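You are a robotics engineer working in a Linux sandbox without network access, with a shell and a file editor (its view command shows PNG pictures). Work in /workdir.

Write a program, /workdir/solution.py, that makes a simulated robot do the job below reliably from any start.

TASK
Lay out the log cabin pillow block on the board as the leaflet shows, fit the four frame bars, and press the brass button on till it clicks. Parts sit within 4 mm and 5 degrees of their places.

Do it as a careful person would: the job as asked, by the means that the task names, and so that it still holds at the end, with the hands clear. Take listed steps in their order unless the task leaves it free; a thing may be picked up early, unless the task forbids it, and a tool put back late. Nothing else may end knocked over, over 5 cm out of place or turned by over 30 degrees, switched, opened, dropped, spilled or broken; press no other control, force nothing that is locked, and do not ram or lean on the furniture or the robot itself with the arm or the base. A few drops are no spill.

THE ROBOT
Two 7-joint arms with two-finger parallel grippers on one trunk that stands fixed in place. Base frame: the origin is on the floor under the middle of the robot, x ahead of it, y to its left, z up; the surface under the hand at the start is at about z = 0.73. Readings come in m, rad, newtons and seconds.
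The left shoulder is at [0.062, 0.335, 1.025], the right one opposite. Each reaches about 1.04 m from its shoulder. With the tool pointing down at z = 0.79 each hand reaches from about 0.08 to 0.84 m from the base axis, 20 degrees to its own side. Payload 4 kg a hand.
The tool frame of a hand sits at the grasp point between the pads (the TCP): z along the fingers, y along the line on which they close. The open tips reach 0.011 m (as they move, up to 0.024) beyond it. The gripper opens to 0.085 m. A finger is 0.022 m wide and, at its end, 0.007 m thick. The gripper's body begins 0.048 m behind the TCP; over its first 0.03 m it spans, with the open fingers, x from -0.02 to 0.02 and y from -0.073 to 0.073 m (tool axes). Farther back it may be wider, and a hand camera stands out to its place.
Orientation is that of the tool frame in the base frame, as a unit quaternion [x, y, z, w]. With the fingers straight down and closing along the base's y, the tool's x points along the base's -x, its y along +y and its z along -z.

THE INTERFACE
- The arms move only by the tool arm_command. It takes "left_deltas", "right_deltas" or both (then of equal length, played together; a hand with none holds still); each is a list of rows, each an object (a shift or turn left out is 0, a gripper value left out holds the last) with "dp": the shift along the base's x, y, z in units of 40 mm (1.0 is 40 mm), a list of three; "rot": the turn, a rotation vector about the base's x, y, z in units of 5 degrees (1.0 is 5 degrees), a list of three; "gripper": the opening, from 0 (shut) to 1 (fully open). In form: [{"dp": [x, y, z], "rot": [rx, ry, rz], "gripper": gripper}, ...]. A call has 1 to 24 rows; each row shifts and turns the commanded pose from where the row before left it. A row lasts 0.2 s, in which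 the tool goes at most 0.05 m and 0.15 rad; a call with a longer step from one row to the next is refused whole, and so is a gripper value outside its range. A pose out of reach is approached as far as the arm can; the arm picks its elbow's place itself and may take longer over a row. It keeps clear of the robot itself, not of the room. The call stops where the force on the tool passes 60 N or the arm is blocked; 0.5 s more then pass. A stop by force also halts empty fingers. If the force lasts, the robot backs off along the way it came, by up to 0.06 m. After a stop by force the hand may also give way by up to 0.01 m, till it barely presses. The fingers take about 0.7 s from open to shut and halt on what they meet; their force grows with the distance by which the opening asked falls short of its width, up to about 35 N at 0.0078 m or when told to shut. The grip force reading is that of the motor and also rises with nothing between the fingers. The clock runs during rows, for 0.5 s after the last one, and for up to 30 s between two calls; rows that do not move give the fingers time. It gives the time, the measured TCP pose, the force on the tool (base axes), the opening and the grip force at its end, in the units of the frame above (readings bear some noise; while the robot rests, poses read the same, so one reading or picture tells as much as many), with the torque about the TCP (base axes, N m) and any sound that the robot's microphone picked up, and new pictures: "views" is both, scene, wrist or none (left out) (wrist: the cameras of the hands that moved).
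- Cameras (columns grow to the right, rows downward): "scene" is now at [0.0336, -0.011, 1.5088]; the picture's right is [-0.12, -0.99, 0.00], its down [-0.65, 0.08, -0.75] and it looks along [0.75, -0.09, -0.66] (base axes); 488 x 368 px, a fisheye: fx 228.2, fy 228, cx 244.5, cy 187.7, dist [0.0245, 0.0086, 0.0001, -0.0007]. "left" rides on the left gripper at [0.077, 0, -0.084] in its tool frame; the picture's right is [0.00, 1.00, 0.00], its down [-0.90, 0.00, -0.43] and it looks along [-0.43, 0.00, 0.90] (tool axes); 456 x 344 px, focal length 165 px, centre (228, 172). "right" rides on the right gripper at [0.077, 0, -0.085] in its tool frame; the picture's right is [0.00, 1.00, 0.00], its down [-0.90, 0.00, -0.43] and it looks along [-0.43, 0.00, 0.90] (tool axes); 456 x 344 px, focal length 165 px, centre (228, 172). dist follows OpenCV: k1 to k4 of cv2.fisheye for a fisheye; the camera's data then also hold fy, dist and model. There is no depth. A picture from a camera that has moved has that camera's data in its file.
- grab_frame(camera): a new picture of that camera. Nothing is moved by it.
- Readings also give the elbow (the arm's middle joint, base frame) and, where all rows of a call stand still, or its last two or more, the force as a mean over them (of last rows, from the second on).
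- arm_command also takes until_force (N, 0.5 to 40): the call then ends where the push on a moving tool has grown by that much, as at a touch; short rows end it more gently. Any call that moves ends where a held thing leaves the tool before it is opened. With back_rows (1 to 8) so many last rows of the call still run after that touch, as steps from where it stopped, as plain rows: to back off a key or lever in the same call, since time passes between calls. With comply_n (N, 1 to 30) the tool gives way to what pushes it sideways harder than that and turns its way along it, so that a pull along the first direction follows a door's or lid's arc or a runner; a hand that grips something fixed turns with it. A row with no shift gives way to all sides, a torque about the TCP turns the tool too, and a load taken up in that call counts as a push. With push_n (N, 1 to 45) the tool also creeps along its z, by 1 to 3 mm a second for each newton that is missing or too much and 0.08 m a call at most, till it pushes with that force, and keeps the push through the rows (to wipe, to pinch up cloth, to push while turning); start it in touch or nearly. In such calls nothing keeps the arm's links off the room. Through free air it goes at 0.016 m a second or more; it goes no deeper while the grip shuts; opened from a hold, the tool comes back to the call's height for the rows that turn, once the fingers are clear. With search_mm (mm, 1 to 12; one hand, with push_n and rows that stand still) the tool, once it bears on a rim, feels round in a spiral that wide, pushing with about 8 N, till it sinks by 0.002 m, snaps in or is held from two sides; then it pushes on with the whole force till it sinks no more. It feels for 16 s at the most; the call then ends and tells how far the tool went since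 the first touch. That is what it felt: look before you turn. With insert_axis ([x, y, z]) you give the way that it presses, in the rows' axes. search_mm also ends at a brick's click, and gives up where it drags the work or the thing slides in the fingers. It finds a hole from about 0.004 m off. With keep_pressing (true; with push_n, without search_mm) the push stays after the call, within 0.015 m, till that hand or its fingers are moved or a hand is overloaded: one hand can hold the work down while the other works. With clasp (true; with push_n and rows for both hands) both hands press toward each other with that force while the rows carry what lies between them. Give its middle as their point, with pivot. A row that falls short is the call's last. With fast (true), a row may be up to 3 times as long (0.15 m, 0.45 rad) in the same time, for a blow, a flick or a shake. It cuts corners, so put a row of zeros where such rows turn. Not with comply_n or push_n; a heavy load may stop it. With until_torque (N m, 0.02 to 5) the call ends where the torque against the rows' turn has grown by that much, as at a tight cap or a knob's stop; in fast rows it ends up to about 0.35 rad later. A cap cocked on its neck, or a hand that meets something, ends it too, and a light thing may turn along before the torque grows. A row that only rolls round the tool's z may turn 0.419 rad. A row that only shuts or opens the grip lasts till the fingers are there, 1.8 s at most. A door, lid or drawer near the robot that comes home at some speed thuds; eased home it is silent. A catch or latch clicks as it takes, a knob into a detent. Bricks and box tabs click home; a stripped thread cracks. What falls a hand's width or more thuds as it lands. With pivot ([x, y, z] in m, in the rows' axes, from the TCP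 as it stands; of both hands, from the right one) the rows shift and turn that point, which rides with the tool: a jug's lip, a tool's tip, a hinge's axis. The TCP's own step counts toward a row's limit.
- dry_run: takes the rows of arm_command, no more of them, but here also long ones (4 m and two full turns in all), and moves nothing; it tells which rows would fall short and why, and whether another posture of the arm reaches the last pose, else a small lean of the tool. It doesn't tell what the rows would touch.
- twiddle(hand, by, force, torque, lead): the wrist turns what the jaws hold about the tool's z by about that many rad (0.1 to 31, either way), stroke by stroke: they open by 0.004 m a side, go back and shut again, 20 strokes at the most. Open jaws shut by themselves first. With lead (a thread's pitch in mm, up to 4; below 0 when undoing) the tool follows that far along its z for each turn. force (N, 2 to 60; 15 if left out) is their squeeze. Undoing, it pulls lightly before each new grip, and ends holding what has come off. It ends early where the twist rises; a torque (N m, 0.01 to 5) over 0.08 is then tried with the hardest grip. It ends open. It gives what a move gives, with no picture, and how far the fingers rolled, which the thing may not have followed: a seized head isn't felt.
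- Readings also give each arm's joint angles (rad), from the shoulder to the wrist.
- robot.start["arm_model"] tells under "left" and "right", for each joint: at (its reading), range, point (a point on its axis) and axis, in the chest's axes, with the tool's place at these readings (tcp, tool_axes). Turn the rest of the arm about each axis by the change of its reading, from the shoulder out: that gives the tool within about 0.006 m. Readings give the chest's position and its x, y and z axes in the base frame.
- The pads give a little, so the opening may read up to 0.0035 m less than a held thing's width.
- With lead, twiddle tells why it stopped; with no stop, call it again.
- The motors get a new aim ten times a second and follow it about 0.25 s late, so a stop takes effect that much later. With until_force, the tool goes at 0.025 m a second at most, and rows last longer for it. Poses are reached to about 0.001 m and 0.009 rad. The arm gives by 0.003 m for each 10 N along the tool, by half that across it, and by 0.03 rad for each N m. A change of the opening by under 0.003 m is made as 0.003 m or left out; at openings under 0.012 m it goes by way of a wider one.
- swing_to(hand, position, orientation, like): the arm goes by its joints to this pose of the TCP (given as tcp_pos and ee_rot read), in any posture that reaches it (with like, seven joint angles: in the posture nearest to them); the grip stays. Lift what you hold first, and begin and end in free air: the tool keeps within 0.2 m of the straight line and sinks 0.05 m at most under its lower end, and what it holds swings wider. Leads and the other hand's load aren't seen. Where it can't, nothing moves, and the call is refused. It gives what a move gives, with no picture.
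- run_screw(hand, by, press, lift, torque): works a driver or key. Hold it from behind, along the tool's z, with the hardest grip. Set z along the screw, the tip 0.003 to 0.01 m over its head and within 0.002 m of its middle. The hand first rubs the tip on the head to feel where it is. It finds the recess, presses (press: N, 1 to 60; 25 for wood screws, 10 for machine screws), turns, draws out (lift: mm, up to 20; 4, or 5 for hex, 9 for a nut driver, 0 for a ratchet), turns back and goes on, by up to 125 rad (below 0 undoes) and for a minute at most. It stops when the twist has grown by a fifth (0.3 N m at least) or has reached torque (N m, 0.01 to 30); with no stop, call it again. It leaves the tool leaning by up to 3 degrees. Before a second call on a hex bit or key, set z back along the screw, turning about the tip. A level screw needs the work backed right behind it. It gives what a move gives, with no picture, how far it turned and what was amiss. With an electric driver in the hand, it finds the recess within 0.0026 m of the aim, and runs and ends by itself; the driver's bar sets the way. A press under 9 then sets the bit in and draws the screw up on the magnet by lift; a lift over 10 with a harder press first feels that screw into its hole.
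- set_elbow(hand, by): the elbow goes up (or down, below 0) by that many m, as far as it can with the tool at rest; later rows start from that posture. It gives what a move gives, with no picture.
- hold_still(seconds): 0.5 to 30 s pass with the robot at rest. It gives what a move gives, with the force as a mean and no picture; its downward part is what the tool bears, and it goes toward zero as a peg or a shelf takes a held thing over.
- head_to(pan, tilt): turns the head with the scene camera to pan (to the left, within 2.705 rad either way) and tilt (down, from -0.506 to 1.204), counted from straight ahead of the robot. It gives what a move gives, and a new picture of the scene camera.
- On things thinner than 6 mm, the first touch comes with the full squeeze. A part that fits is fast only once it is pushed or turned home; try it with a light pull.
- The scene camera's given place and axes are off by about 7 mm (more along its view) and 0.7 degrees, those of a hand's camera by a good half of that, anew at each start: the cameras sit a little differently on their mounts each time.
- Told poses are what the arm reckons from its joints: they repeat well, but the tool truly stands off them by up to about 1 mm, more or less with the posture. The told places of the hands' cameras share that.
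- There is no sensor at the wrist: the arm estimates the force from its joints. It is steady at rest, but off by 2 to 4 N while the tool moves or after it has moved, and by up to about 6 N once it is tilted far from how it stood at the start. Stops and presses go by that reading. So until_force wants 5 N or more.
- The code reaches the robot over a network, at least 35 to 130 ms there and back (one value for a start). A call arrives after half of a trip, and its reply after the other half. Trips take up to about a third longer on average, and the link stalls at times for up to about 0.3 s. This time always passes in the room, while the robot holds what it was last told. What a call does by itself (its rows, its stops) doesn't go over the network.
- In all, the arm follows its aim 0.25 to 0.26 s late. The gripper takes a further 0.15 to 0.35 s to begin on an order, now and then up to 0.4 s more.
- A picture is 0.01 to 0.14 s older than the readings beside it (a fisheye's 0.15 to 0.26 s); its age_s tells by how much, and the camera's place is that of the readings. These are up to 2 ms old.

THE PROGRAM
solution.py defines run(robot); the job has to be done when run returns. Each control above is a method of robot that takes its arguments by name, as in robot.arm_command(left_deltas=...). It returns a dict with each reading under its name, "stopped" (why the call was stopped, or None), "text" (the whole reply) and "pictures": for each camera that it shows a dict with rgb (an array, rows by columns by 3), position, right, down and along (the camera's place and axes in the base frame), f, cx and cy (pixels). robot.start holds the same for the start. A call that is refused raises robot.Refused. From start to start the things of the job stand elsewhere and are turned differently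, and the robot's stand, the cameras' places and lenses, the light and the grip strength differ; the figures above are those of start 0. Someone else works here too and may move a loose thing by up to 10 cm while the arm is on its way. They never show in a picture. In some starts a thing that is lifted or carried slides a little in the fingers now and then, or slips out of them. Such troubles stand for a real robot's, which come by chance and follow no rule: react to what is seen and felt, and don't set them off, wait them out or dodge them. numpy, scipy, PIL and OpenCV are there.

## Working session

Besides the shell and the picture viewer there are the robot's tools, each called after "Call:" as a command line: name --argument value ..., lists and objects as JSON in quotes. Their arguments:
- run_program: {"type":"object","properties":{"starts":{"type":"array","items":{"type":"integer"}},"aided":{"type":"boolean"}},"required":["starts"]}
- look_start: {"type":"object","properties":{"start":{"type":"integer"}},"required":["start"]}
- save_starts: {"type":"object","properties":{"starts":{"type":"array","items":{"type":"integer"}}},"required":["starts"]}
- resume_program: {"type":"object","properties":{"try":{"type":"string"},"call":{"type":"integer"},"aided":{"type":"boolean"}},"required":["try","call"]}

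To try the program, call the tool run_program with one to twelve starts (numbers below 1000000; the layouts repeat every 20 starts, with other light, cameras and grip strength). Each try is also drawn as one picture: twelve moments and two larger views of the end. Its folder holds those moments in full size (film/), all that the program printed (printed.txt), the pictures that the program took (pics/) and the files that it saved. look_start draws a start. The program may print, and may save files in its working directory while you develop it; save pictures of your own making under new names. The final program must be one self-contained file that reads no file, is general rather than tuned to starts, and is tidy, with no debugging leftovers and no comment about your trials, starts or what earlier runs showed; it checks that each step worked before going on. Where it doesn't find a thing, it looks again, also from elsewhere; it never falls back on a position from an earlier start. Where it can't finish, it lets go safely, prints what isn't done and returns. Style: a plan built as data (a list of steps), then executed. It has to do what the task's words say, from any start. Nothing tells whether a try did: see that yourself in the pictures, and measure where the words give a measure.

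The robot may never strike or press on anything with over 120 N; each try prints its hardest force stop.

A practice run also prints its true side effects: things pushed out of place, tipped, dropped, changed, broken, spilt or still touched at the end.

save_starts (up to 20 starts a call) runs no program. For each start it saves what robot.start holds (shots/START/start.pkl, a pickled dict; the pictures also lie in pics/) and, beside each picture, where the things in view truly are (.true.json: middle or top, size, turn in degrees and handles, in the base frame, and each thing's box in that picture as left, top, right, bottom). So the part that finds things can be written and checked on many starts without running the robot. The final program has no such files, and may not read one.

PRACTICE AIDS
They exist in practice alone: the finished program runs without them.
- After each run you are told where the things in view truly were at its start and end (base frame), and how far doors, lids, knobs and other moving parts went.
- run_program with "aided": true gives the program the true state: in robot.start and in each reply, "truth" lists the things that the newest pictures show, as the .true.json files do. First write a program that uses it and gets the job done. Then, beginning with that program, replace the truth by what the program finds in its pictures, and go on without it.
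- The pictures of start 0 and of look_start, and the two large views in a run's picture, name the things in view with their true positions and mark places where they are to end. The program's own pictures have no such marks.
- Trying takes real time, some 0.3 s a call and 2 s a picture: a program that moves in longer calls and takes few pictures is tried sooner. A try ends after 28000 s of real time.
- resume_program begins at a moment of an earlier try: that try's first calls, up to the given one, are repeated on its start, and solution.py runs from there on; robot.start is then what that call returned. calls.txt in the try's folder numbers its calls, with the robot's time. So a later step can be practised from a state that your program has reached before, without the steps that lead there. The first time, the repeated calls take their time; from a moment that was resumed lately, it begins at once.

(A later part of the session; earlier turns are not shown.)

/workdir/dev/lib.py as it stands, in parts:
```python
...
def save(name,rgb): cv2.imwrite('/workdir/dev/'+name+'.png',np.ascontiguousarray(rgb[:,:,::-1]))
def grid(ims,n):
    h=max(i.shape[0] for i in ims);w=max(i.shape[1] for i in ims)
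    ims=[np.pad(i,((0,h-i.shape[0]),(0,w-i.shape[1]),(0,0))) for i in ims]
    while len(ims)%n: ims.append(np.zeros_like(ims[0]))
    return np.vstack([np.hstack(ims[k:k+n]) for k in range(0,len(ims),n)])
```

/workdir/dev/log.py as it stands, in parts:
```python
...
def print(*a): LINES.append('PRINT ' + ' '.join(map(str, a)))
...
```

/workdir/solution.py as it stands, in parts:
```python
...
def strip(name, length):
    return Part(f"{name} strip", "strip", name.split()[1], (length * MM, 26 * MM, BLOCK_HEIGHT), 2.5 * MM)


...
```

```bash
cd /workdir; cmp solution.py dev/final_a.py && echo same; ls runs | tail -25; ls runs/047_start319 runs/047_start319/film; cat dev/s10.py; sed -n 1,60p dev/lib.py
```

```text
same
040_start226
040_start229
041_start226
042_start223
043_start300
043_start301
043_start302
043_start303
043_start304
044_start305
044_start306
044_start307
044_start308
044_start309
045_start310
045_start311
045_start312
045_start313
045_start314
046_start14
047_start315
047_start316
047_start317
047_start318
047_start319
runs/047_start319:
calls.txt
film
film.png
pics
printed.txt
solution.py

runs/047_start319/film:
00_0s.png
01_32s.png
02_79s.png
03_102s.png
04_149s.png
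05_216s.png
06_305s.png
07_430s.png
08_603s.png
09_715s.png
10_840s.png
11_933s.png
import numpy as np
from sol import PLAN,wrapped
# board x,y,yaw; then patch, 12 strips, 2 bars: x,y,yaw (mm, deg), copied from the true end states
D={310:"615 7 -93;615 7 -93;614 -29 -3;578 -4 -93;604 45 177;652 5 -93;612 -56 -3;552 -3 -93;605 70 177;678 3 -93;611 -82 -3;526 -2 -93;606 96 177;704 3 -93;502 2 -93;620 -106 177",
311:"460 50 -90;460 50 -90;460 13 0;424 37 -90;447 87 180;497 50 -90;460 -13 -1;397 37 -90;446 113 180;522 49 -90;460 -39 0;371 37 -90;446 138 180;548 50 90;347 40 -90;471 -63 -180",
312:"476 60 -88;476 61 -88;477 24 2;440 46 -88;462 97 -178;513 61 -88;478 -4 2;414 46 -89;461 123 -178;539 63 -88;478 -30 2;388 44 -89;460 149 -178;564 62 -88;364 46 -88;463 172 -178",
313:"347 98 -92;348 98 -92;346 61 -2;311 87 -92;337 136 178;385 96 -93;346 35 -2;285 88 -92;338 162 178;411 96 -92;345 10 178;259 88 -92;337 188 178;437 96 -92;461 104 -92;353 -15 178",
314:"379 168 178;379 167 87;378 130 -3;342 156 -93;368 204 177;416 165 -93;376 104 -3;315 157 -92;369 230 178;442 164 -93;375 78 -3;289 158 -93;371 257 177;468 164 -93;493 173 -93;385 54 177",
315:"393 30 -90;393 30 -90;393 -7 0;356 17 -90;380 67 180;430 29 -90;393 -33 0;330 17 -91;380 93 180;456 30 -90;392 -59 0;304 17 -90;381 120 180;482 29 -91;280 21 -91;506 40 -91",
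316:"477 -51 -90;477 -52 -89;477 -88 0;440 -65 -89;464 -15 -180;514 -51 -90;478 -114 0;415 -65 -89;464 12 -179;540 -51 -90;478 -141 0;389 -65 -90;463 37 -179;566 -51 -89;590 -40 -90;487 -164 -180",
317:"399 60 -88;399 60 -88;401 24 2;363 46 -88;386 97 -178;437 62 -88;401 -2 2;337 46 -88;386 123 -178;463 63 -88;402 -28 2;311 43 -88;385 149 2;489 62 -88;512 74 -88;414 -52 -178",
318:"544 -14 -91;544 -14 -91;544 -50 -1;507 -26 -91;532 23 179;581 -14 -91;543 -76 -1;481 -26 -91;532 49 179;607 -15 -91;543 -103 -1;455 -26 -91;533 75 179;633 -16 -91;430 -23 -91;535 99 179",
319:"485 57 -91;486 58 0;486 21 -1;449 45 -91;474 95 179;523 57 -91;485 -5 -1;423 45 -91;474 120 179;549 56 -91;484 -32 -1;397 46 -91;473 146 179;574 56 -91;372 49 -91;494 -55 179"}
B={}
for k,v in D.items():
    T=np.array([r.split() for r in v.split(';')],float);yaw=wrapped(T[0,2],90);c,s=np.cos(np.radians(yaw)),np.sin(np.radians(yaw));o=[];B[k]=(*T[0,:2]/1e3,yaw)
    for i,t in enumerate(T[1:]):
        d=t[:2]-T[0,:2];d=np.array([c*d[0]+s*d[1],-s*d[0]+c*d[1]])
        st=PLAN[i] if i<13 else min(PLAN[13:17],key=lambda t:np.hypot(t.x*1e3-d[0],t.y*1e3-d[1]))
        o.append((np.hypot(st.x*1e3-d[0],st.y*1e3-d[1]),abs(wrapped(t[2]-yaw-st.turn,90 if i==0 else 180))))
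    if __name__=='__main__': print(k,np.max(o,0).round(1),end='; ')
import pickle,cv2,numpy as np,json
def proj(p,P):
    d=np.asarray(P,float)-p['position']
    z=d@p['along']
    return np.stack([p['cx']+p['f']*(d@p['right'])/z,p['cy']+p['f']*(d@p['down'])/z],-1)
def ortho(p,x0,x1,y0,y1,z,res):
    xs=np.arange(x1,x0,-res);ys=np.arange(y1,y0,-res)
    X,Y=np.meshgrid(xs,ys,indexing='ij')
    uv=proj(p,np.stack([X,Y,np.full_like(X,z)],-1)).astype(np.float32)-0.5
    return cv2.remap(p['rgb'],uv[...,0],uv[...,1],cv2.INTER_CUBIC)
def save(name,rgb): cv2.imwrite('/workdir/dev/'+name+'.png',np.ascontiguousarray(rgb[:,:,::-1]))
def grid(ims,n):
    h=max(i.shape[0] for i in ims);w=max(i.shape[1] for i in ims)
    ims=[np.pad(i,((0,h-i.shape[0]),(0,w-i.shape[1]),(0,0))) for i in ims]
    while len(ims)%n: ims.append(np.zeros_like(ims[0]))
    return np.vstack([np.hstack(ims[k:k+n]) for k in range(0,len(ims),n)])
```

```bash
cd /workdir; wc solution.py; for d in runs/045_start31* runs/047_start31*; do echo == $d; cat $d/printed.txt; done
```

```text
 1704 10522 83959 solution.py
== runs/045_start310
long white strip: the left arm stopped: stopped in row 5 (left hand): the held thing left the tool; the commanded pose is now the measured one
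All done.
== runs/045_start311
All done.
== runs/045_start312
All done.
== runs/045_start313
All done.
== runs/045_start314
middle patch: the board has been moved
long pink strip: the left arm stopped: stopped in row 8 (left hand): the held thing left the tool; the commanded pose is now the measured one
All done.
== runs/047_start315
middle patch: the board has been moved
All done.
== runs/047_start316
All done.
== runs/047_start317
frame bar: the right arm stopped: stopped in row 9 (right hand): the held thing left the tool; the commanded pose is now the measured one
frame bar: the right arm stopped: stopped in row 5 (right hand): the held thing left the tool; the commanded pose is now the measured one
All done.
== runs/047_start318
frame bar: the frame bar doesn't go onto its pins
frame bar: the right arm stopped: stopped in row 1 (right hand): the held thing left the tool; the commanded pose is now the measured one
All done.
== runs/047_start319
brass button: the brass button doesn't go onto its pins
All done.
```

```bash
cd /workdir; python3 -c "
import cv2,glob
for f in sorted(glob.glob('runs/04[57]_start31*/film/11_*.png')):
    print(f,cv2.imread(f).shape)
"; ls runs/047_start319/pics | tail -8; tail -5 runs/047_start319/calls.txt
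```

```text
runs/045_start310/film/11_851s.png (400, 640, 3)
runs/045_start311/film/11_818s.png (400, 640, 3)
runs/045_start312/film/11_864s.png (400, 640, 3)
runs/045_start313/film/11_957s.png (400, 640, 3)
runs/045_start314/film/11_928s.png (400, 640, 3)
runs/047_start315/film/11_851s.png (400, 640, 3)
runs/047_start316/film/11_824s.png (400, 640, 3)
runs/047_start317/film/11_1224s.png (400, 640, 3)
runs/047_start318/film/11_1084s.png (400, 640, 3)
runs/047_start319/film/11_933s.png (400, 640, 3)
417_right.json
417_right.png
418_right.json
418_right.png
424_right.json
424_right.png
460_right.json
460_right.png
403 923.8 s arm_command
404 926.4 s arm_command
405 927.4 s arm_command
406 928.3 s arm_command
407 932.9 s arm_command
```

View /workdir/runs/047_start319/film.png

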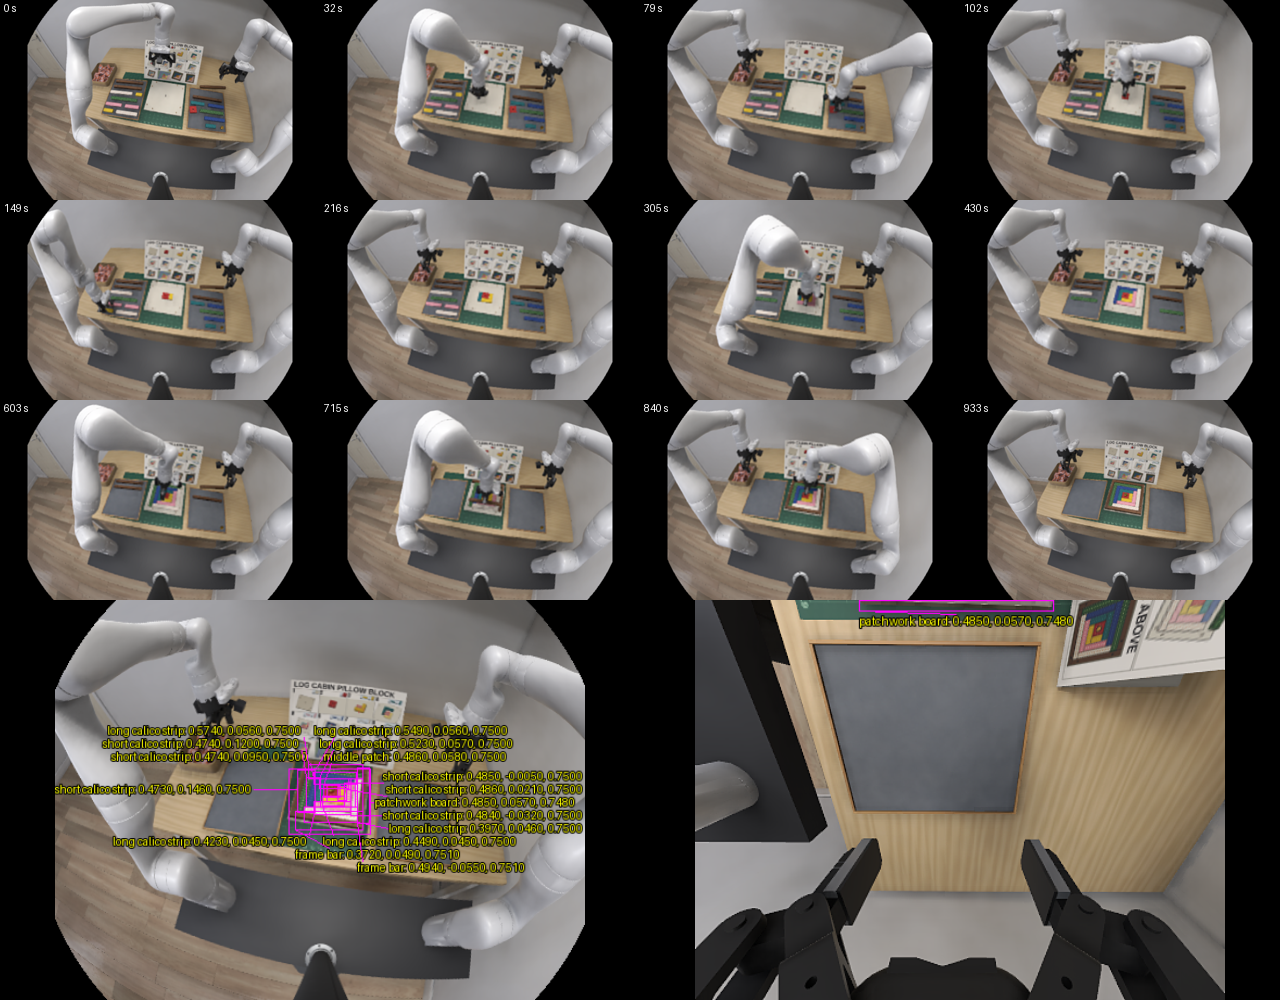

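```bash
cd /workdir/dev; cat > m10.py <<'E'
import cv2,glob,json,numpy as np,lib,os
ims=[];ims2=[]
for d in sorted(glob.glob('../runs/04[57]_start31*')):
    fs=sorted(glob.glob(d+'/pics/*.png'))
    print(d,[os.path.basename(f) for f in fs[-4:]])
    im=cv2.imread(fs[-1])[:,:,::-1].copy()
    cv2.putText(im,d[-3:],(5,20),0,.7,(255,255,0),2);ims.append(im)
    f=glob.glob(d+'/film/11_*.png')[0]
    a=cv2.imread(f)[:,:,::-1]
    a=cv2.resize(a[90:300,180:440],None,fx=1.6,fy=1.6,interpolation=cv2.INTER_CUBIC).copy()
    cv2.putText(a,d[-3:],(5,20),0,.7,(255,255,0),2);ims2.append(a)
lib.save('t',lib.grid(ims,4));lib.save('t2',lib.grid(ims2,4))
E
python3 m10.py
```

```text
../runs/045_start310 ['377_right.png', '379_right.png', '385_right.png', '399_right.png']
../runs/045_start311 ['364_right.png', '365_right.png', '371_right.png', '385_right.png']
../runs/045_start312 ['385_right.png', '386_right.png', '394_right.png', '409_right.png']
../runs/045_start313 ['404_right.png', '405_right.png', '412_right.png', '427_right.png']
../runs/045_start314 ['411_right.png', '412_right.png', '419_right.png', '432_right.png']
../runs/047_start315 ['375_right.png', '376_right.png', '382_right.png', '396_right.png']
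../runs/047_start316 ['356_right.png', '357_right.png', '363_right.png', '379_right.png']
../runs/047_start317 ['545_right.png', '546_right.png', '553_right.png', '567_right.png']
../runs/047_start318 ['485_right.png', '486_right.png', '494_right.png', '510_right.png']
../runs/047_start319 ['417_right.png', '418_right.png', '424_right.png', '460_right.png']
```

View /workdir/dev/t.png

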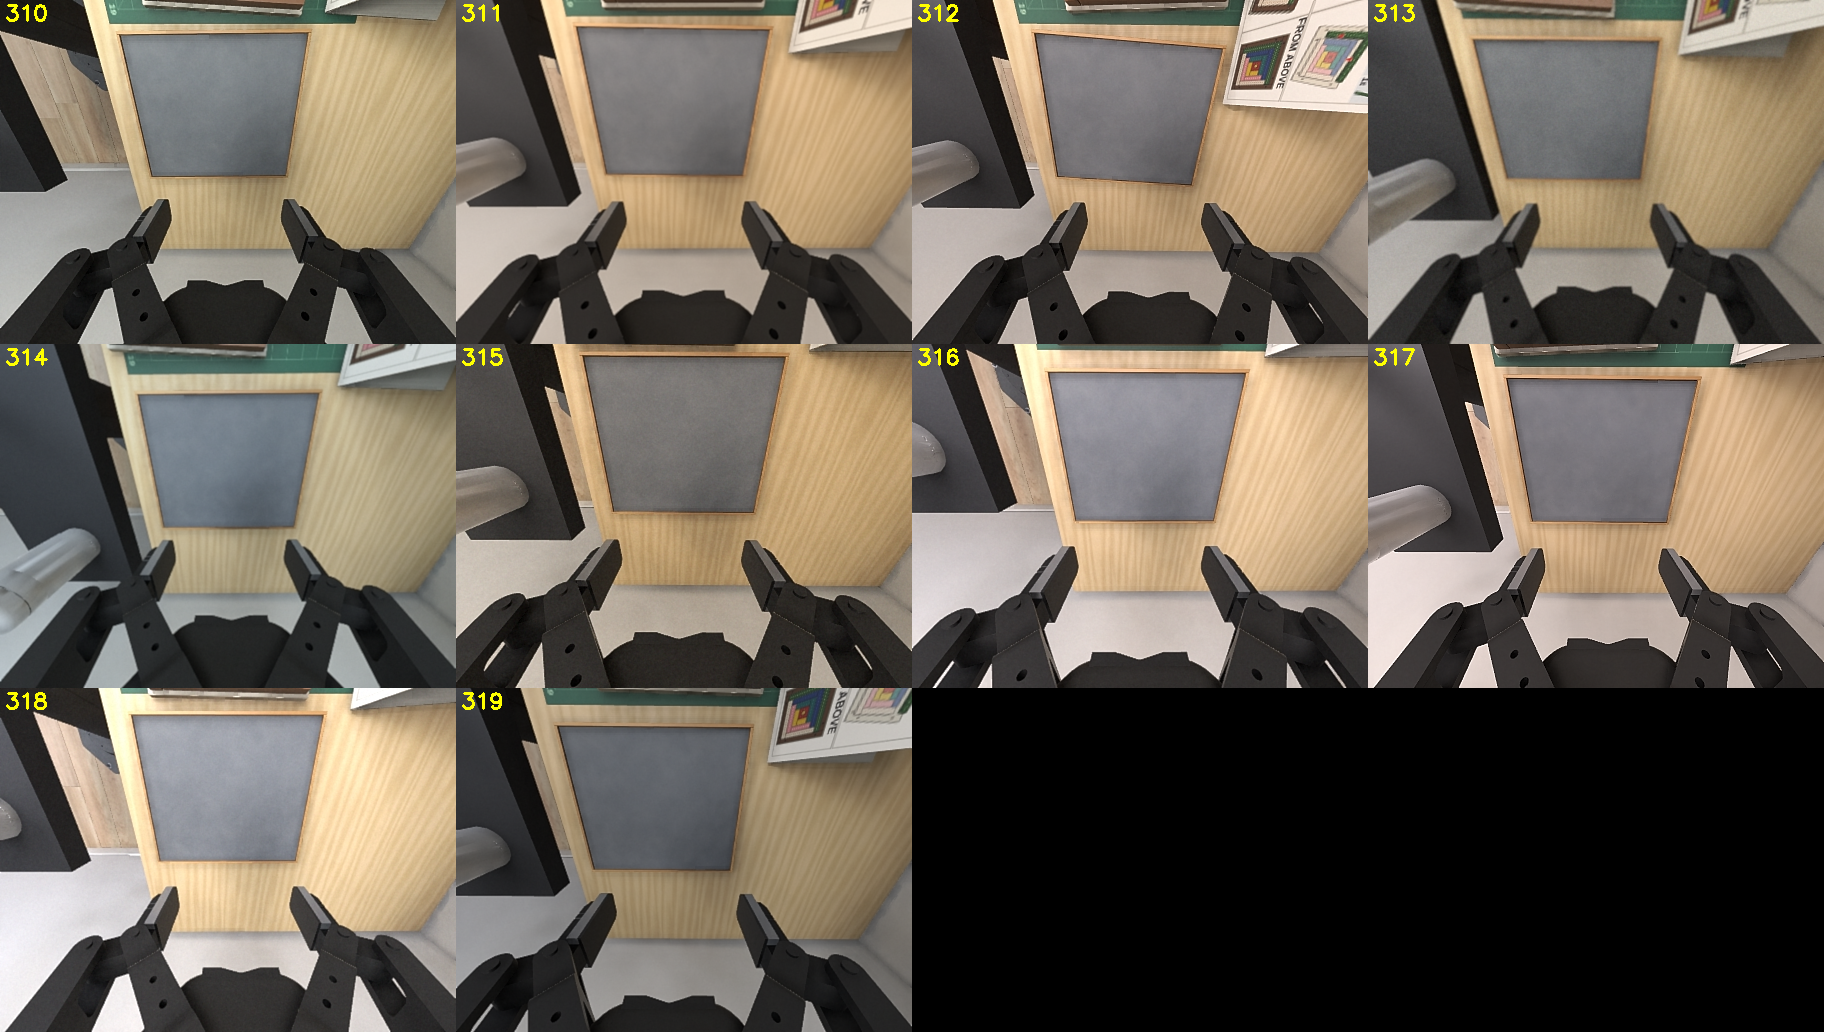

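View /workdir/dev/t2.png

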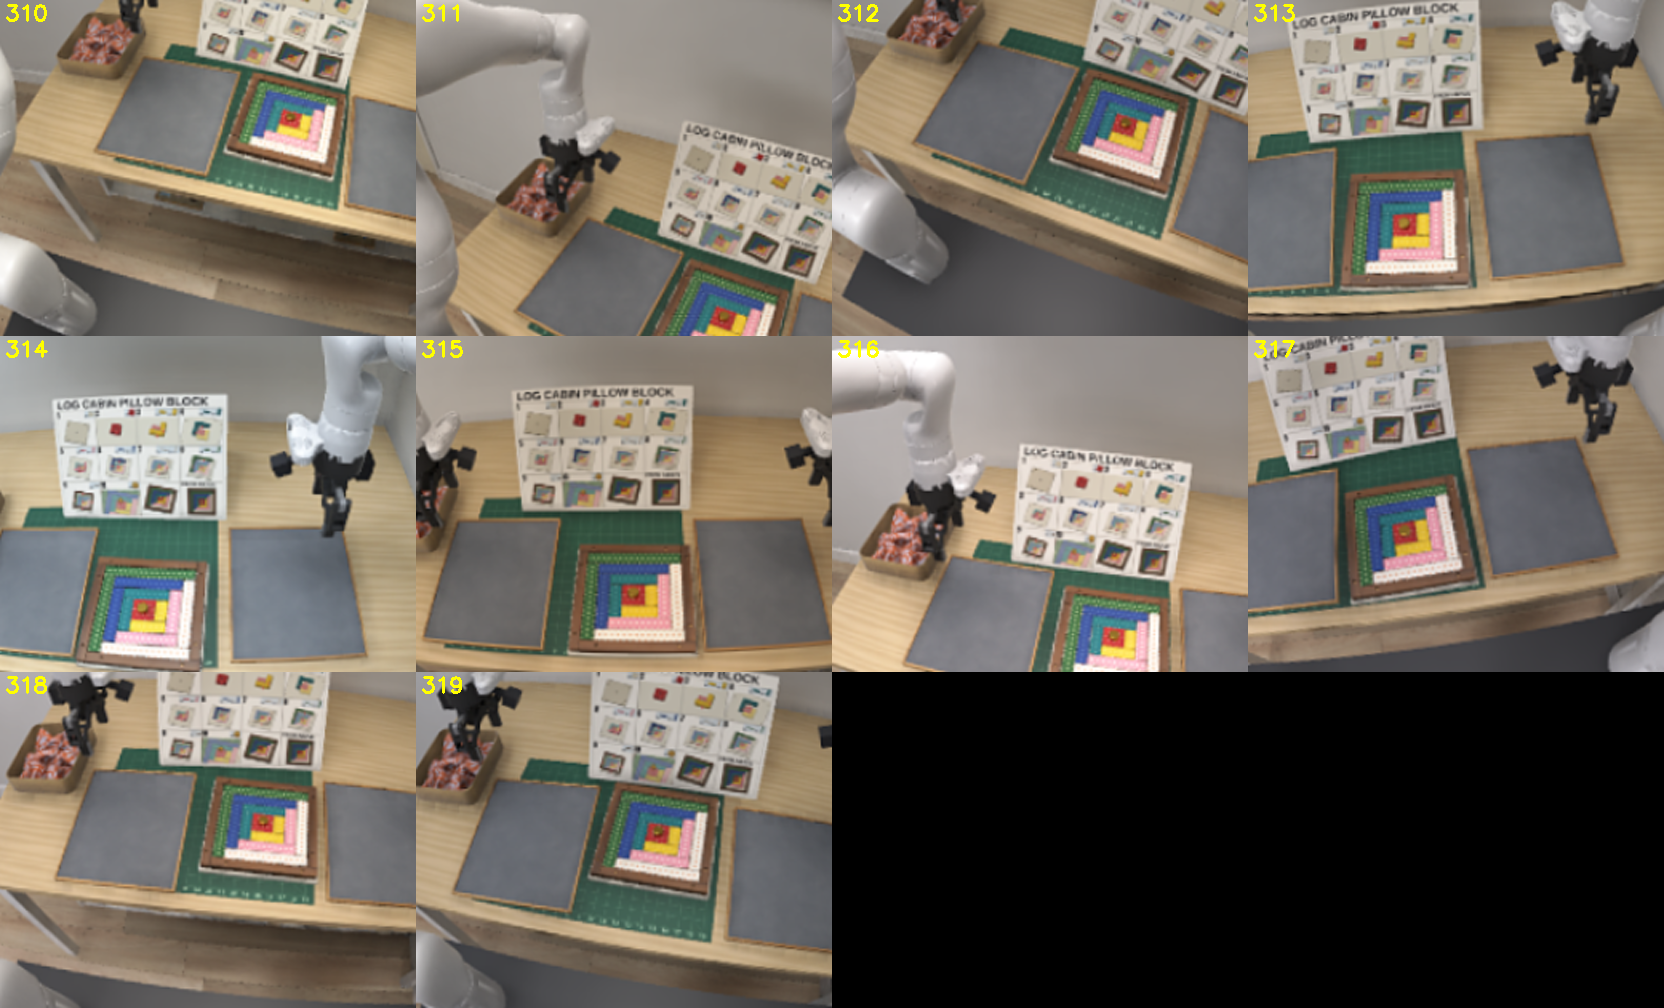

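```bash
cd /workdir/dev; cat > m10.py <<'E'
import cv2,glob,numpy as np,lib
ims=[]
for k,(cx,cy) in {311:(372,292),314:(270,262),316:(357,280),319:(330,192)}.items():
    f=glob.glob(f'../runs/04[57]_start{k}/film/11_*.png')[0]
    a=cv2.imread(f)[:,:,::-1]
    a=cv2.resize(a[cy-60:cy+60,cx-60:cx+60],None,fx=4,fy=4,interpolation=cv2.INTER_CUBIC).copy()
    cv2.putText(a,str(k),(5,20),0,.7,(255,255,0),2);ims.append(a)
lib.save('t',lib.grid(ims,4))
E
python3 m10.py; cd ..; sed -n 355,410p runs/047_start319/calls.txt; grep -n -i "click" solution.py
```

```text
355 840.3 s arm_command
356 845.7 s arm_command
357 846.7 s arm_command
358 847.7 s arm_command
359 849.9 s arm_command
360 851.1 s arm_command
361 852.5 s arm_command
362 855.3 s arm_command
363 858.4 s arm_command
364 863.0 s arm_command
365 867.2 s arm_command
366 870.0 s arm_command
367 871.1 s arm_command
368 872.9 s arm_command
369 874.3 s arm_command
370 875.7 s arm_command
371 881.3 s arm_command
372 882.7 s arm_command
373 884.0 s arm_command
374 884.8 s arm_command
375 885.6 s arm_command
376 886.4 s arm_command
377 888.2 s arm_command
378 889.2 s arm_command
379 890.0 s arm_command
380 890.8 s arm_command
381 892.6 s arm_command
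382 893.6 s arm_command
383 895.4 s arm_command
384 896.4 s arm_command
385 897.2 s arm_command
386 898.0 s arm_command
387 899.8 s arm_command
388 900.8 s arm_command
389 901.6 s arm_command
390 903.4 s arm_command
391 904.4 s arm_command
392 905.3 s arm_command
393 907.1 s arm_command
394 908.1 s arm_command
395 908.9 s arm_command
396 910.7 s arm_command
397 912.3 s arm_command
398 913.3 s arm_command
399 915.3 s arm_command
400 916.1 s arm_command
401 918.6 s arm_command
402 921.2 s arm_command
403 923.8 s arm_command
404 926.4 s arm_command
405 927.4 s arm_command
406 928.3 s arm_command
407 932.9 s arm_command
1506:        """Presses the button, if it is felt to sit on its post, harder and harder until it clicks and is down.
1510:        def clicked():
1511:            return any(word in sound for hand in self.hands for sound in hand.heard for word in ("snap", "click"))
1518:            if -2 * MM < proud < 4 * MM and not clicked():
1522:        if abs(proud) < (2.5 * MM if clicked() else MM):
```

View /workdir/dev/t.png

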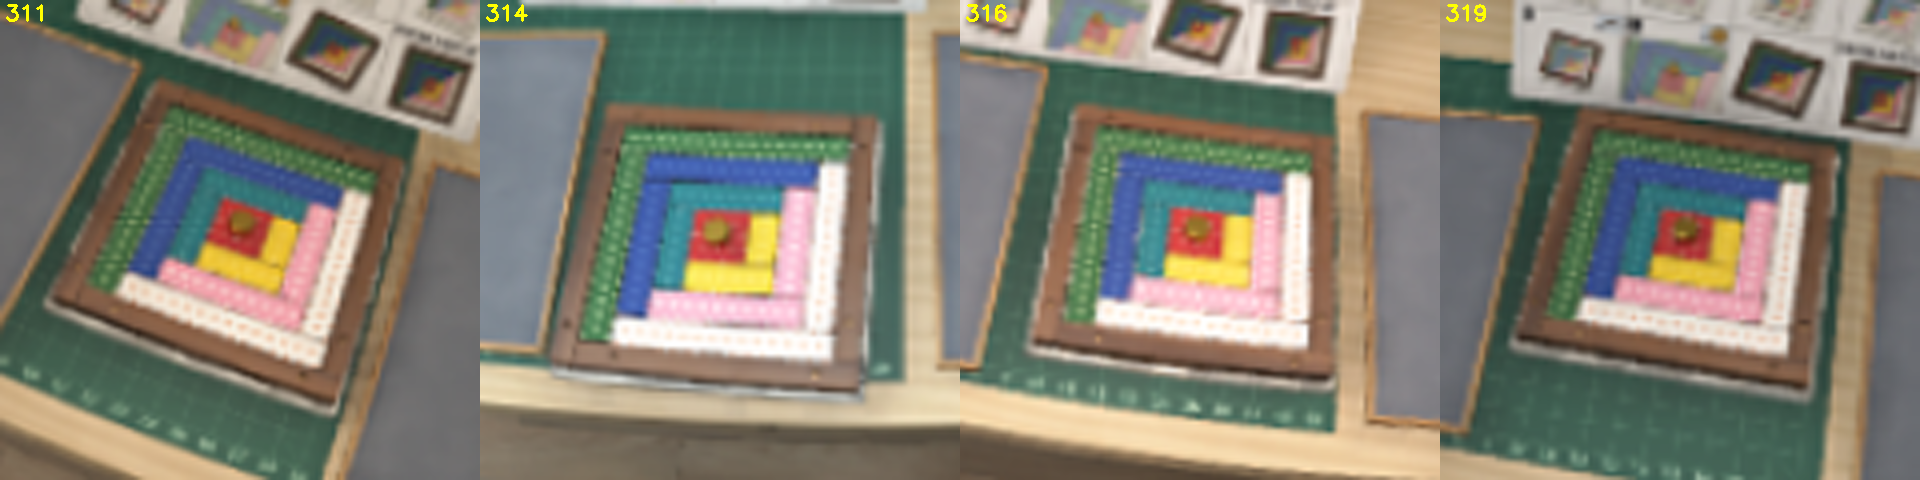

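```bash
cd /workdir; sed -n 1395,1545p solution.py
```

```text
    def spare_place(self, step):
        """Where a fallen part can be laid: a piece of cloth where it came from, any other amid the emptied tray."""
        hand, board = self.hand, self.hand.board
        sources = [track.source[:2, 3] for other, track in self.tracks.items() if other.action == "lay"
                   and track.source is not None and hand.outward * (track.source - board)[1, 3] > 0]
        if step.part.kind in ("patch", "strip") or not sources:
            return self.tracks[step].source
        floor = board[2, 3] - BOARD_THICK + TRAY_FLOOR
        return flat(*np.mean(sources, axis=0), floor + step.part.size[2] / 2, heading(board) + 90)

    def set_aside(self, step, pose, turn_over=False):
        """Lays a part that has fallen right way up in a tray again. Returns whether that is within reach."""
        track, place = self.tracks[step], self.spare_place(step)
        if place is None:
            return False
        on_board = inverse(self.hand.board) @ place
        back = Step("set_aside", step.part, *carry(on_board, [0, 0, -step.part.size[2] / 2]), heading(on_board))
        if choose_grip([self.hand], back, pose) is None:
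            return False
        self.pick(back, pose, track)
        track.last_seen = place
        if track.standing:
            self.roll_over(back)
        else:
            self.set_down(self.tool_for(back, 0.0))
            self.release()
            if turn_over:
                self.turn_over(place)
        track.standing = False
        return True

    def let_go(self, step):
        """Frees the hand after trouble. A part still held is set down where it came from."""
        hand = self.hand
        for _ in range(3):
            blocked = "blocked" in str(hand.reply["stopped"])
            gripping = hand.opening > 5 * MM and hand.read("grip_force") > 10
            try:
                if blocked:
                    hand.raise_elbow()
                if self.grip is not None:
                    self.in_doubt |= covers(BOARD, hand.board, hand.pose[:3, 3], step.part.size[0] / 2)
                    if gripping:
                        self.set_down(self.grip.tool)
                    else:
                        fallen, self.grip = hand.pose @ self.grip.held, None
                        self.tracks[step].last_seen = flat(*fallen[:2, 3], hand.board[2, 3] + 8 * MM, heading(fallen))
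                return self.release() if gripping else self.rise()
            except (Trouble, self.robot.Refused) as trouble:
                print(f"{step.part.name}: {trouble}")

    # ------------------------------------------------------------------------ putting parts in place

    def lowest_clear(self, step):
        """How high over its place the held part is when the finger tips just clear the block."""
        tips = lowest_tip(self.tool_for(step, 0.0), step.part.size[1])
        return max(0.5 * MM, self.hand.board[2, 3] + BLOCK_HEIGHT + 1.5 * MM - tips)

    def lower_onto_pins(self, step, start, end, engaged):
        """Lowers the held part from just over its pins, feeling round for them until it is lower than `engaged`."""
        hand = self.hand
        for along, across in ((0, 0), (1.5, 0), (-1.5, 0), (0, 1.2), (0, -1.2), (3, 0), (-3, 0)):
            over = self.tool_for(step, start)
            over = shift(*flat(0, 0, 0, heading(over))[:3, :2] @ [along * MM, across * MM]) @ over
            hand.go(raised(hand.aim, max(0.0, over[2, 3] - hand.aim[2, 3])), over)
            hand.settle(over)
            height, low = start, raised(hand.aim, end - start)
            for _ in range(4):
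                finished = hand.move(low, step=2 * MM, until_force=12)
                height, before = start + hand.pose[2, 3] - over[2, 3], height
                if finished or before - height < 0.7 * MM:
                    break
            if not self.holds(step.part):
                raise Trouble(f"the {step.part.name} has slipped out")
            if height < engaged:
                return
        raise Trouble(f"the {step.part.name} doesn't go onto its pins")

    def thread(self, step):
        self.bring(step)
        self.lower_onto_pins(step, POST_HEIGHT + 2.5 * MM, 1.5 * MM, 12 * MM)
        self.release()

    def lay(self, step):
        """Lowers the strip a little outside its place, moves it in against the block and lets it sink there."""
        hand = self.hand
        aside = 4 * MM * outward_frame(step, np.eye(4))[:2, 1]
        self.bring(step, aside)
        height = self.lowest_clear(step)
        hand.go(self.tool_for(step, BLOCK_HEIGHT + 4 * MM, aside))
        hand.move(self.tool_for(step, height, aside), self.tool_for(step, height), step=3 * MM, until_force=10)
        if not self.holds(step.part) or hand.pose[2, 3] > self.tool_for(step, height + 3 * MM)[2, 3]:
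            raise Trouble(f"the {step.part.name} doesn't go down beside the block")
        self.release()

    def fit(self, step):
        """Looks with the bar held over the block, where it hides neither the board's edge nor the dowels."""
        self.bring(step, -45 * MM * outward_frame(step, np.eye(4))[:2, 1])
        aside, over = 2 * MM * np.sign([step.x, step.y]), DOWEL_HEIGHT + 2.5 * MM
        self.hand.go(self.tool_for(step, CARRY_HEIGHT, aside), self.tool_for(step, over, aside), step=0.02)
        end = self.lowest_clear(step)
        self.lower_onto_pins(step, over, end, min(end + 1.5 * MM, DOWEL_HEIGHT - 4 * MM))
        self.release()

    def press(self, step):
        self.bring(step)
        self.lower_onto_pins(step, POST_HEIGHT + 2.5 * MM - step.z, 2 * MM, POST_HEIGHT - 3 * MM - step.z)
        self.release()
        self.press_home(step)

    def press_home(self, step):
        """Presses the button, if it is felt to sit on its post, harder and harder until it clicks and is down.

        Returns how high over its place it is felt in the end.
        """
        def clicked():
            return any(word in sound for hand in self.hands for sound in hand.heard for word in ("snap", "click"))

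        hand, place = self.hand, place_of(step, self.hand.board)
        top = carry(place, [0, 0, BUTTON.size[2] / 2])
        self.touch(top, heading(hand.aim))
        proud = lowest_tip(hand.pose, 0.0) - top[2]
        for force in (12, 20, 28, 36, 45):
            if -2 * MM < proud < 4 * MM and not clicked():
                hand.command([{}] * 10, push_n=force)
        proud = lowest_tip(hand.pose, 0.0) - top[2]
        self.rise()
        if abs(proud) < (2.5 * MM if clicked() else MM):
            self.laid[step] = inverse(hand.board) @ place
        return proud

    # ------------------------------------------------------------------------ checking and correcting

    def fingertips_at(self, point, yaw, toward=(0, 0, 0)):
        """A pose in reach for the shut fingers, with their tips at this point, or just behind it to push `toward`."""
        hand = self.hand
        ways = wrapped(yaw), wrapped(yaw + 180)
        yaw = min(ways, key=lambda way: (abs(way) > WRIST_YAW, abs(way - heading(hand.aim))))
        tips = list(product(*zip(-PUSHER, PUSHER), (tip_reach(0.0) - 10 * MM, tip_reach(0.0))))
        for lean in (0, -8, 8, -16, 16, -24, 24):
            tool = tips_at(tool_at(*point, yaw, lean) @ shift(z=-tip_reach(0.0)), point[2], 0.0)
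            tool = shift(*np.multiply(toward, -((carry(tool, tips) - point) @ toward).max())) @ tool
            if hand.reaches(tool) and hand.reaches(raised(tool, 0.04)):
                return tool
        raise Trouble("the fingers can't reach there")

    def touch(self, point, yaw):
        """Sets the shut finger tips down on a part's top."""
        tool = self.fingertips_at(point, yaw)
        self.travel(raised(tool, 0.03), 0.0)
        self.hand.go(raised(tool, 10 * MM))
```

```bash
cd /workdir; sed -n 1545,1704p solution.py
```

```text
        self.hand.go(raised(tool, 10 * MM))
        self.hand.move(raised(tool, -6 * MM), step=2 * MM, until_force=6)

    def push(self, frame, spots, toward, end, margin):
        """Pushes with the shut fingers at the first of these spots on a strip that has no dowel behind it.

        All is given in the frame of the strip's place: the push goes `toward`, and ends `end` short of the middle.
        """
        toward = np.array(toward, float)
        pins = carry(inverse(frame) @ self.hand.board, PINS)[:, :2]

        def room(spot):
            return min(3.5 * MM, (np.abs(pins - spot[:2] + toward[:2] * (PUSHER + margin / 2)) - PUSHER).max(1).min())

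        spot = max(spots, key=room)
        way = frame[:3, :3] @ toward
        touch = self.fingertips_at(carry(frame, [*spot[:2], -4 * MM]), heading(frame), way)
        start, goal = shift(*-margin * way) @ touch, shift(*(-spot @ toward - end) * way) @ touch
        self.travel(raised(start, 0.04), 0.0)
        self.hand.go(raised(start, 18 * MM))
        if self.hand.move(start, step=4 * MM, until_force=8):
            if self.hand.move(goal, step=3 * MM, until_force=10):
                self.hand.settle(goal)
            self.hand.go(shift(*-2 * MM * way) @ self.hand.aim)
        self.rise()

    def push_home(self, step, offset, slack):
        """One push that brings a strip nearer to its place: at its end if it lies straight, else at its outer side."""
        frame, track, (length, width, _) = outward_frame(step, self.hand.board), self.tracks[step], step.part.size
        along, out, skew = offset[0, 3], offset[1, 3], offset[1, 0]
        margin = 4 * MM + 13 * MM * abs(skew)
        if abs(along) > slack and out + abs(skew) * length / 2 < 7 * MM:
            end = np.sign(along)
            spots = [carry(offset, [end * length / 2, side * MM, 0]) for side in (0, -5, 5, -10, 10, -14, 14)]
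            self.push(frame, spots, [-end, 0, 0], length / 2, margin)
            track.last_seen = frame @ flat(0, out, 0, heading(offset))
        else:
            at = np.sign(skew) * min((length - abs(along)) / 4, 45 * MM) * (abs(skew) * length > slack) - along / 2
            spots = [carry(offset, [at + side * MM, width / 2, 0]) for side in (0, -8, 8, -16, 16)]
            self.push(frame, spots, [0, -1, 0], width / 2, margin)
            track.last_seen = frame @ shift(along)
        track.pushes += 1

    def help_home(self, step, pose):
        """Notes the step as done if its part is home, or else does the next thing that the part needs."""
        hand, part, track = self.hand, step.part, self.tracks[step]
        on_board = covers(BOARD, hand.board, pose[:3, 3], 0.01)
        if on_board and not self.follow_board(self.shots):
            return self.find_board()
        if track.source is None and not on_board and tilt_of(pose) < 3:
            track.source = pose
        frame = outward_frame(step, hand.board) if part.kind == "strip" else place_of(step, hand.board)
        offset = offset_from(frame, part, pose)
        (along, out, up), skew, length = offset[:3, 3], abs(heading(offset)), part.size[0]
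        up += abs(offset[2, 0]) * length / 2
        on_pins = part.holes and np.hypot(along, out) < 3 * MM and skew < 3
        if part.kind == "strip" and up < 7 * MM and tilt_of(pose) < 12 and skew < 30 \
                and abs(along) < length / 2 and -3 * MM < out < 14 * MM:
            slack = LAST_SLACK if track.pushes >= 3 else OUTER_SLACK if step in outermost_of(PLAN) else INNER_SLACK
            if abs(along) < slack and out + np.radians(skew) * length / 2 < slack and skew < 3.5:
                self.laid[step] = inverse(hand.board) @ pose
            else:
                self.push_home(step, offset, slack)
        elif part is BUTTON and upside_down(self.shots, pose) and self.set_aside(step, pose, turn_over=True):
            print(f"The {part.name} lay upside down and has been turned over.")
        elif part is BUTTON and np.hypot(along, out) < 6 * MM:
            proud = self.press_home(step)
            if proud > 4 * MM:          # it stands on top of the post
                self.put_in(step, raised(frame, proud), False)
        elif on_pins and up < 3 * MM:
            self.laid[step] = inverse(hand.board) @ pose
        elif on_pins and up < DOWEL_HEIGHT and track.pushes < 2:
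            track.pushes += 1
            for x, _ in part.holes:
                self.touch(carry(pose, [x or 16 * MM, 0, part.size[2] / 2]), heading(pose))
                hand.command([{}] * 10, push_n=15)
                self.rise()
        else:
            self.put_in(step, pose, track.standing or tilt_of(pose) > 12 or on_board and self.in_doubt)

    def put_in(self, step, pose, fallen):
        """Carries out the step, after looking over a block that is in doubt.

        A fallen part is first set aside, and so is a bar that can only be taken aslant where it lies.
        """
        track, grip = self.tracks[step], choose_grip([self.hand], step, pose)
        if (fallen or step.part is BAR and grip and grip.aslant) and self.set_aside(step, pose):
            return
        if self.in_doubt:
            return self.look_over(step)
        self.pick(step, pose, track)
        if track.standing:
            raise Trouble(f"the {step.part.name} stands on its side")
        getattr(self, step.action)(step)
        track.last_seen = place_of(step, self.hand.board)

    def look_over(self, step):
        """Makes sure of all that was laid before this step.

        The four outermost strips hem in the rest, so they are pushed home until all stay. Any other
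        part that isn't seen in its place is struck off, to be looked at closely.
        """
        self.in_doubt = False
        before = PLAN[:PLAN.index(step)]
        ring = [] if step.part is BUTTON else outermost_of(before) or before
        while not all([self.attend(earlier) for earlier in reversed(ring)]):
            pass
        if len(before) > len(ring):
            self.find_board()
            for earlier, place in list(self.laid.items()):
                if earlier not in ring and filling(self.hand.shot, earlier.part, self.hand.board @ place) < 0.4:
                    self.strike_off(earlier)

    def strike_off(self, step):
        self.tracks[step].last_seen = self.hand.board @ self.laid.pop(step)

    def attend(self, step):
        """One round of looking at the step's part and acting on it. Returns whether it is home."""
        track = self.tracks[step]
        if step in self.laid:
            self.strike_off(step)
        else:
            track.rounds += 1
        if track.rounds > ROUNDS:
            raise Stuck(f"the {step.part.name} won't go into its place")
        try:
            self.help_home(step, self.locate(step))
        except (Trouble, self.robot.Refused, ValueError, cv2.error) as trouble:
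            print(f"{step.part.name}: {trouble}")
            self.let_go(step)
        return step in self.laid

    def unfinished(self):
        return [step for step in PLAN if step not in self.laid]

    def execute(self):
        """Works through the plan in its order."""
        while self.unfinished():
            step = self.unfinished()[0]
            self.in_doubt |= step in CHECKPOINTS and self.tracks[step].rounds == 0
            if self.attend(step):
                self.park()

    def give_up(self):
        """Lets go safely and takes the hand at work out of the way."""
        self.let_go((self.unfinished() or PLAN)[0])
        with suppress(Trouble, self.robot.Refused):
            self.park()


def run(robot):
    job = Job(robot)
    try:
        job.prepare()
        job.execute()
    except (Stuck, Trouble, robot.Refused, ValueError, cv2.error) as reason:
        print(f"Stopping: {reason}.")
        job.give_up()
    left = [step.part.name for step in job.unfinished()]
    print("Not done: " + ", ".join(left) if left else "All done.")
```

```bash
cd /workdir; python3 - <<'E'
import glob,numpy as np
for d in sorted(glob.glob('runs/04[57]_start31*')):
    t=[float(l.split()[1]) for l in open(d+'/calls.txt') if l[:1].isdigit() or l.strip()[:1].isdigit()]
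    print(d[-3:],np.diff(t)[-12:].round(1))
E
cmp solution.py runs/047_start319/solution.py && cmp solution.py runs/045_start310/solution.py && echo identical; grep -n -E "truth|open\(|pickle|imwrite|np\.load" solution.py
```

```text
310 [1.8 1.2 0.9 1.4 0.9 2.4 2.6 2.5 2.6 1.  0.9 4.8]
311 [1.7 1.2 0.9 2.  0.7 2.3 2.6 2.5 1.  0.7 4.6 2.2]
312 [0.7 1.8 1.1 0.9 2.2 0.7 2.  2.5 2.6 0.9 0.8 5.7]
313 [1.2 1.  2.5 0.7 2.3 2.6 2.6 2.5 1.  0.8 6.5 2.3]
314 [0.7 1.8 1.2 0.9 1.6 0.7 2.2 2.5 2.6 1.  0.7 4.8]
315 [0.9 1.8 1.4 1.  2.1 0.8 2.3 2.5 2.6 1.  0.8 4.9]
316 [1.8 1.2 1.  1.6 0.8 2.3 2.6 2.6 2.6 1.  0.9 5. ]
317 [1.8 1.2 1.  2.3 0.8 2.4 2.7 2.6 1.  0.9 4.8 2.2]
318 [1.2 1.  1.5 0.8 2.2 2.6 2.5 2.6 1.  0.7 5.4 2. ]
319 [1.8 1.6 1.  2.  0.8 2.5 2.6 2.6 2.6 1.  0.9 4.6]
identical
```

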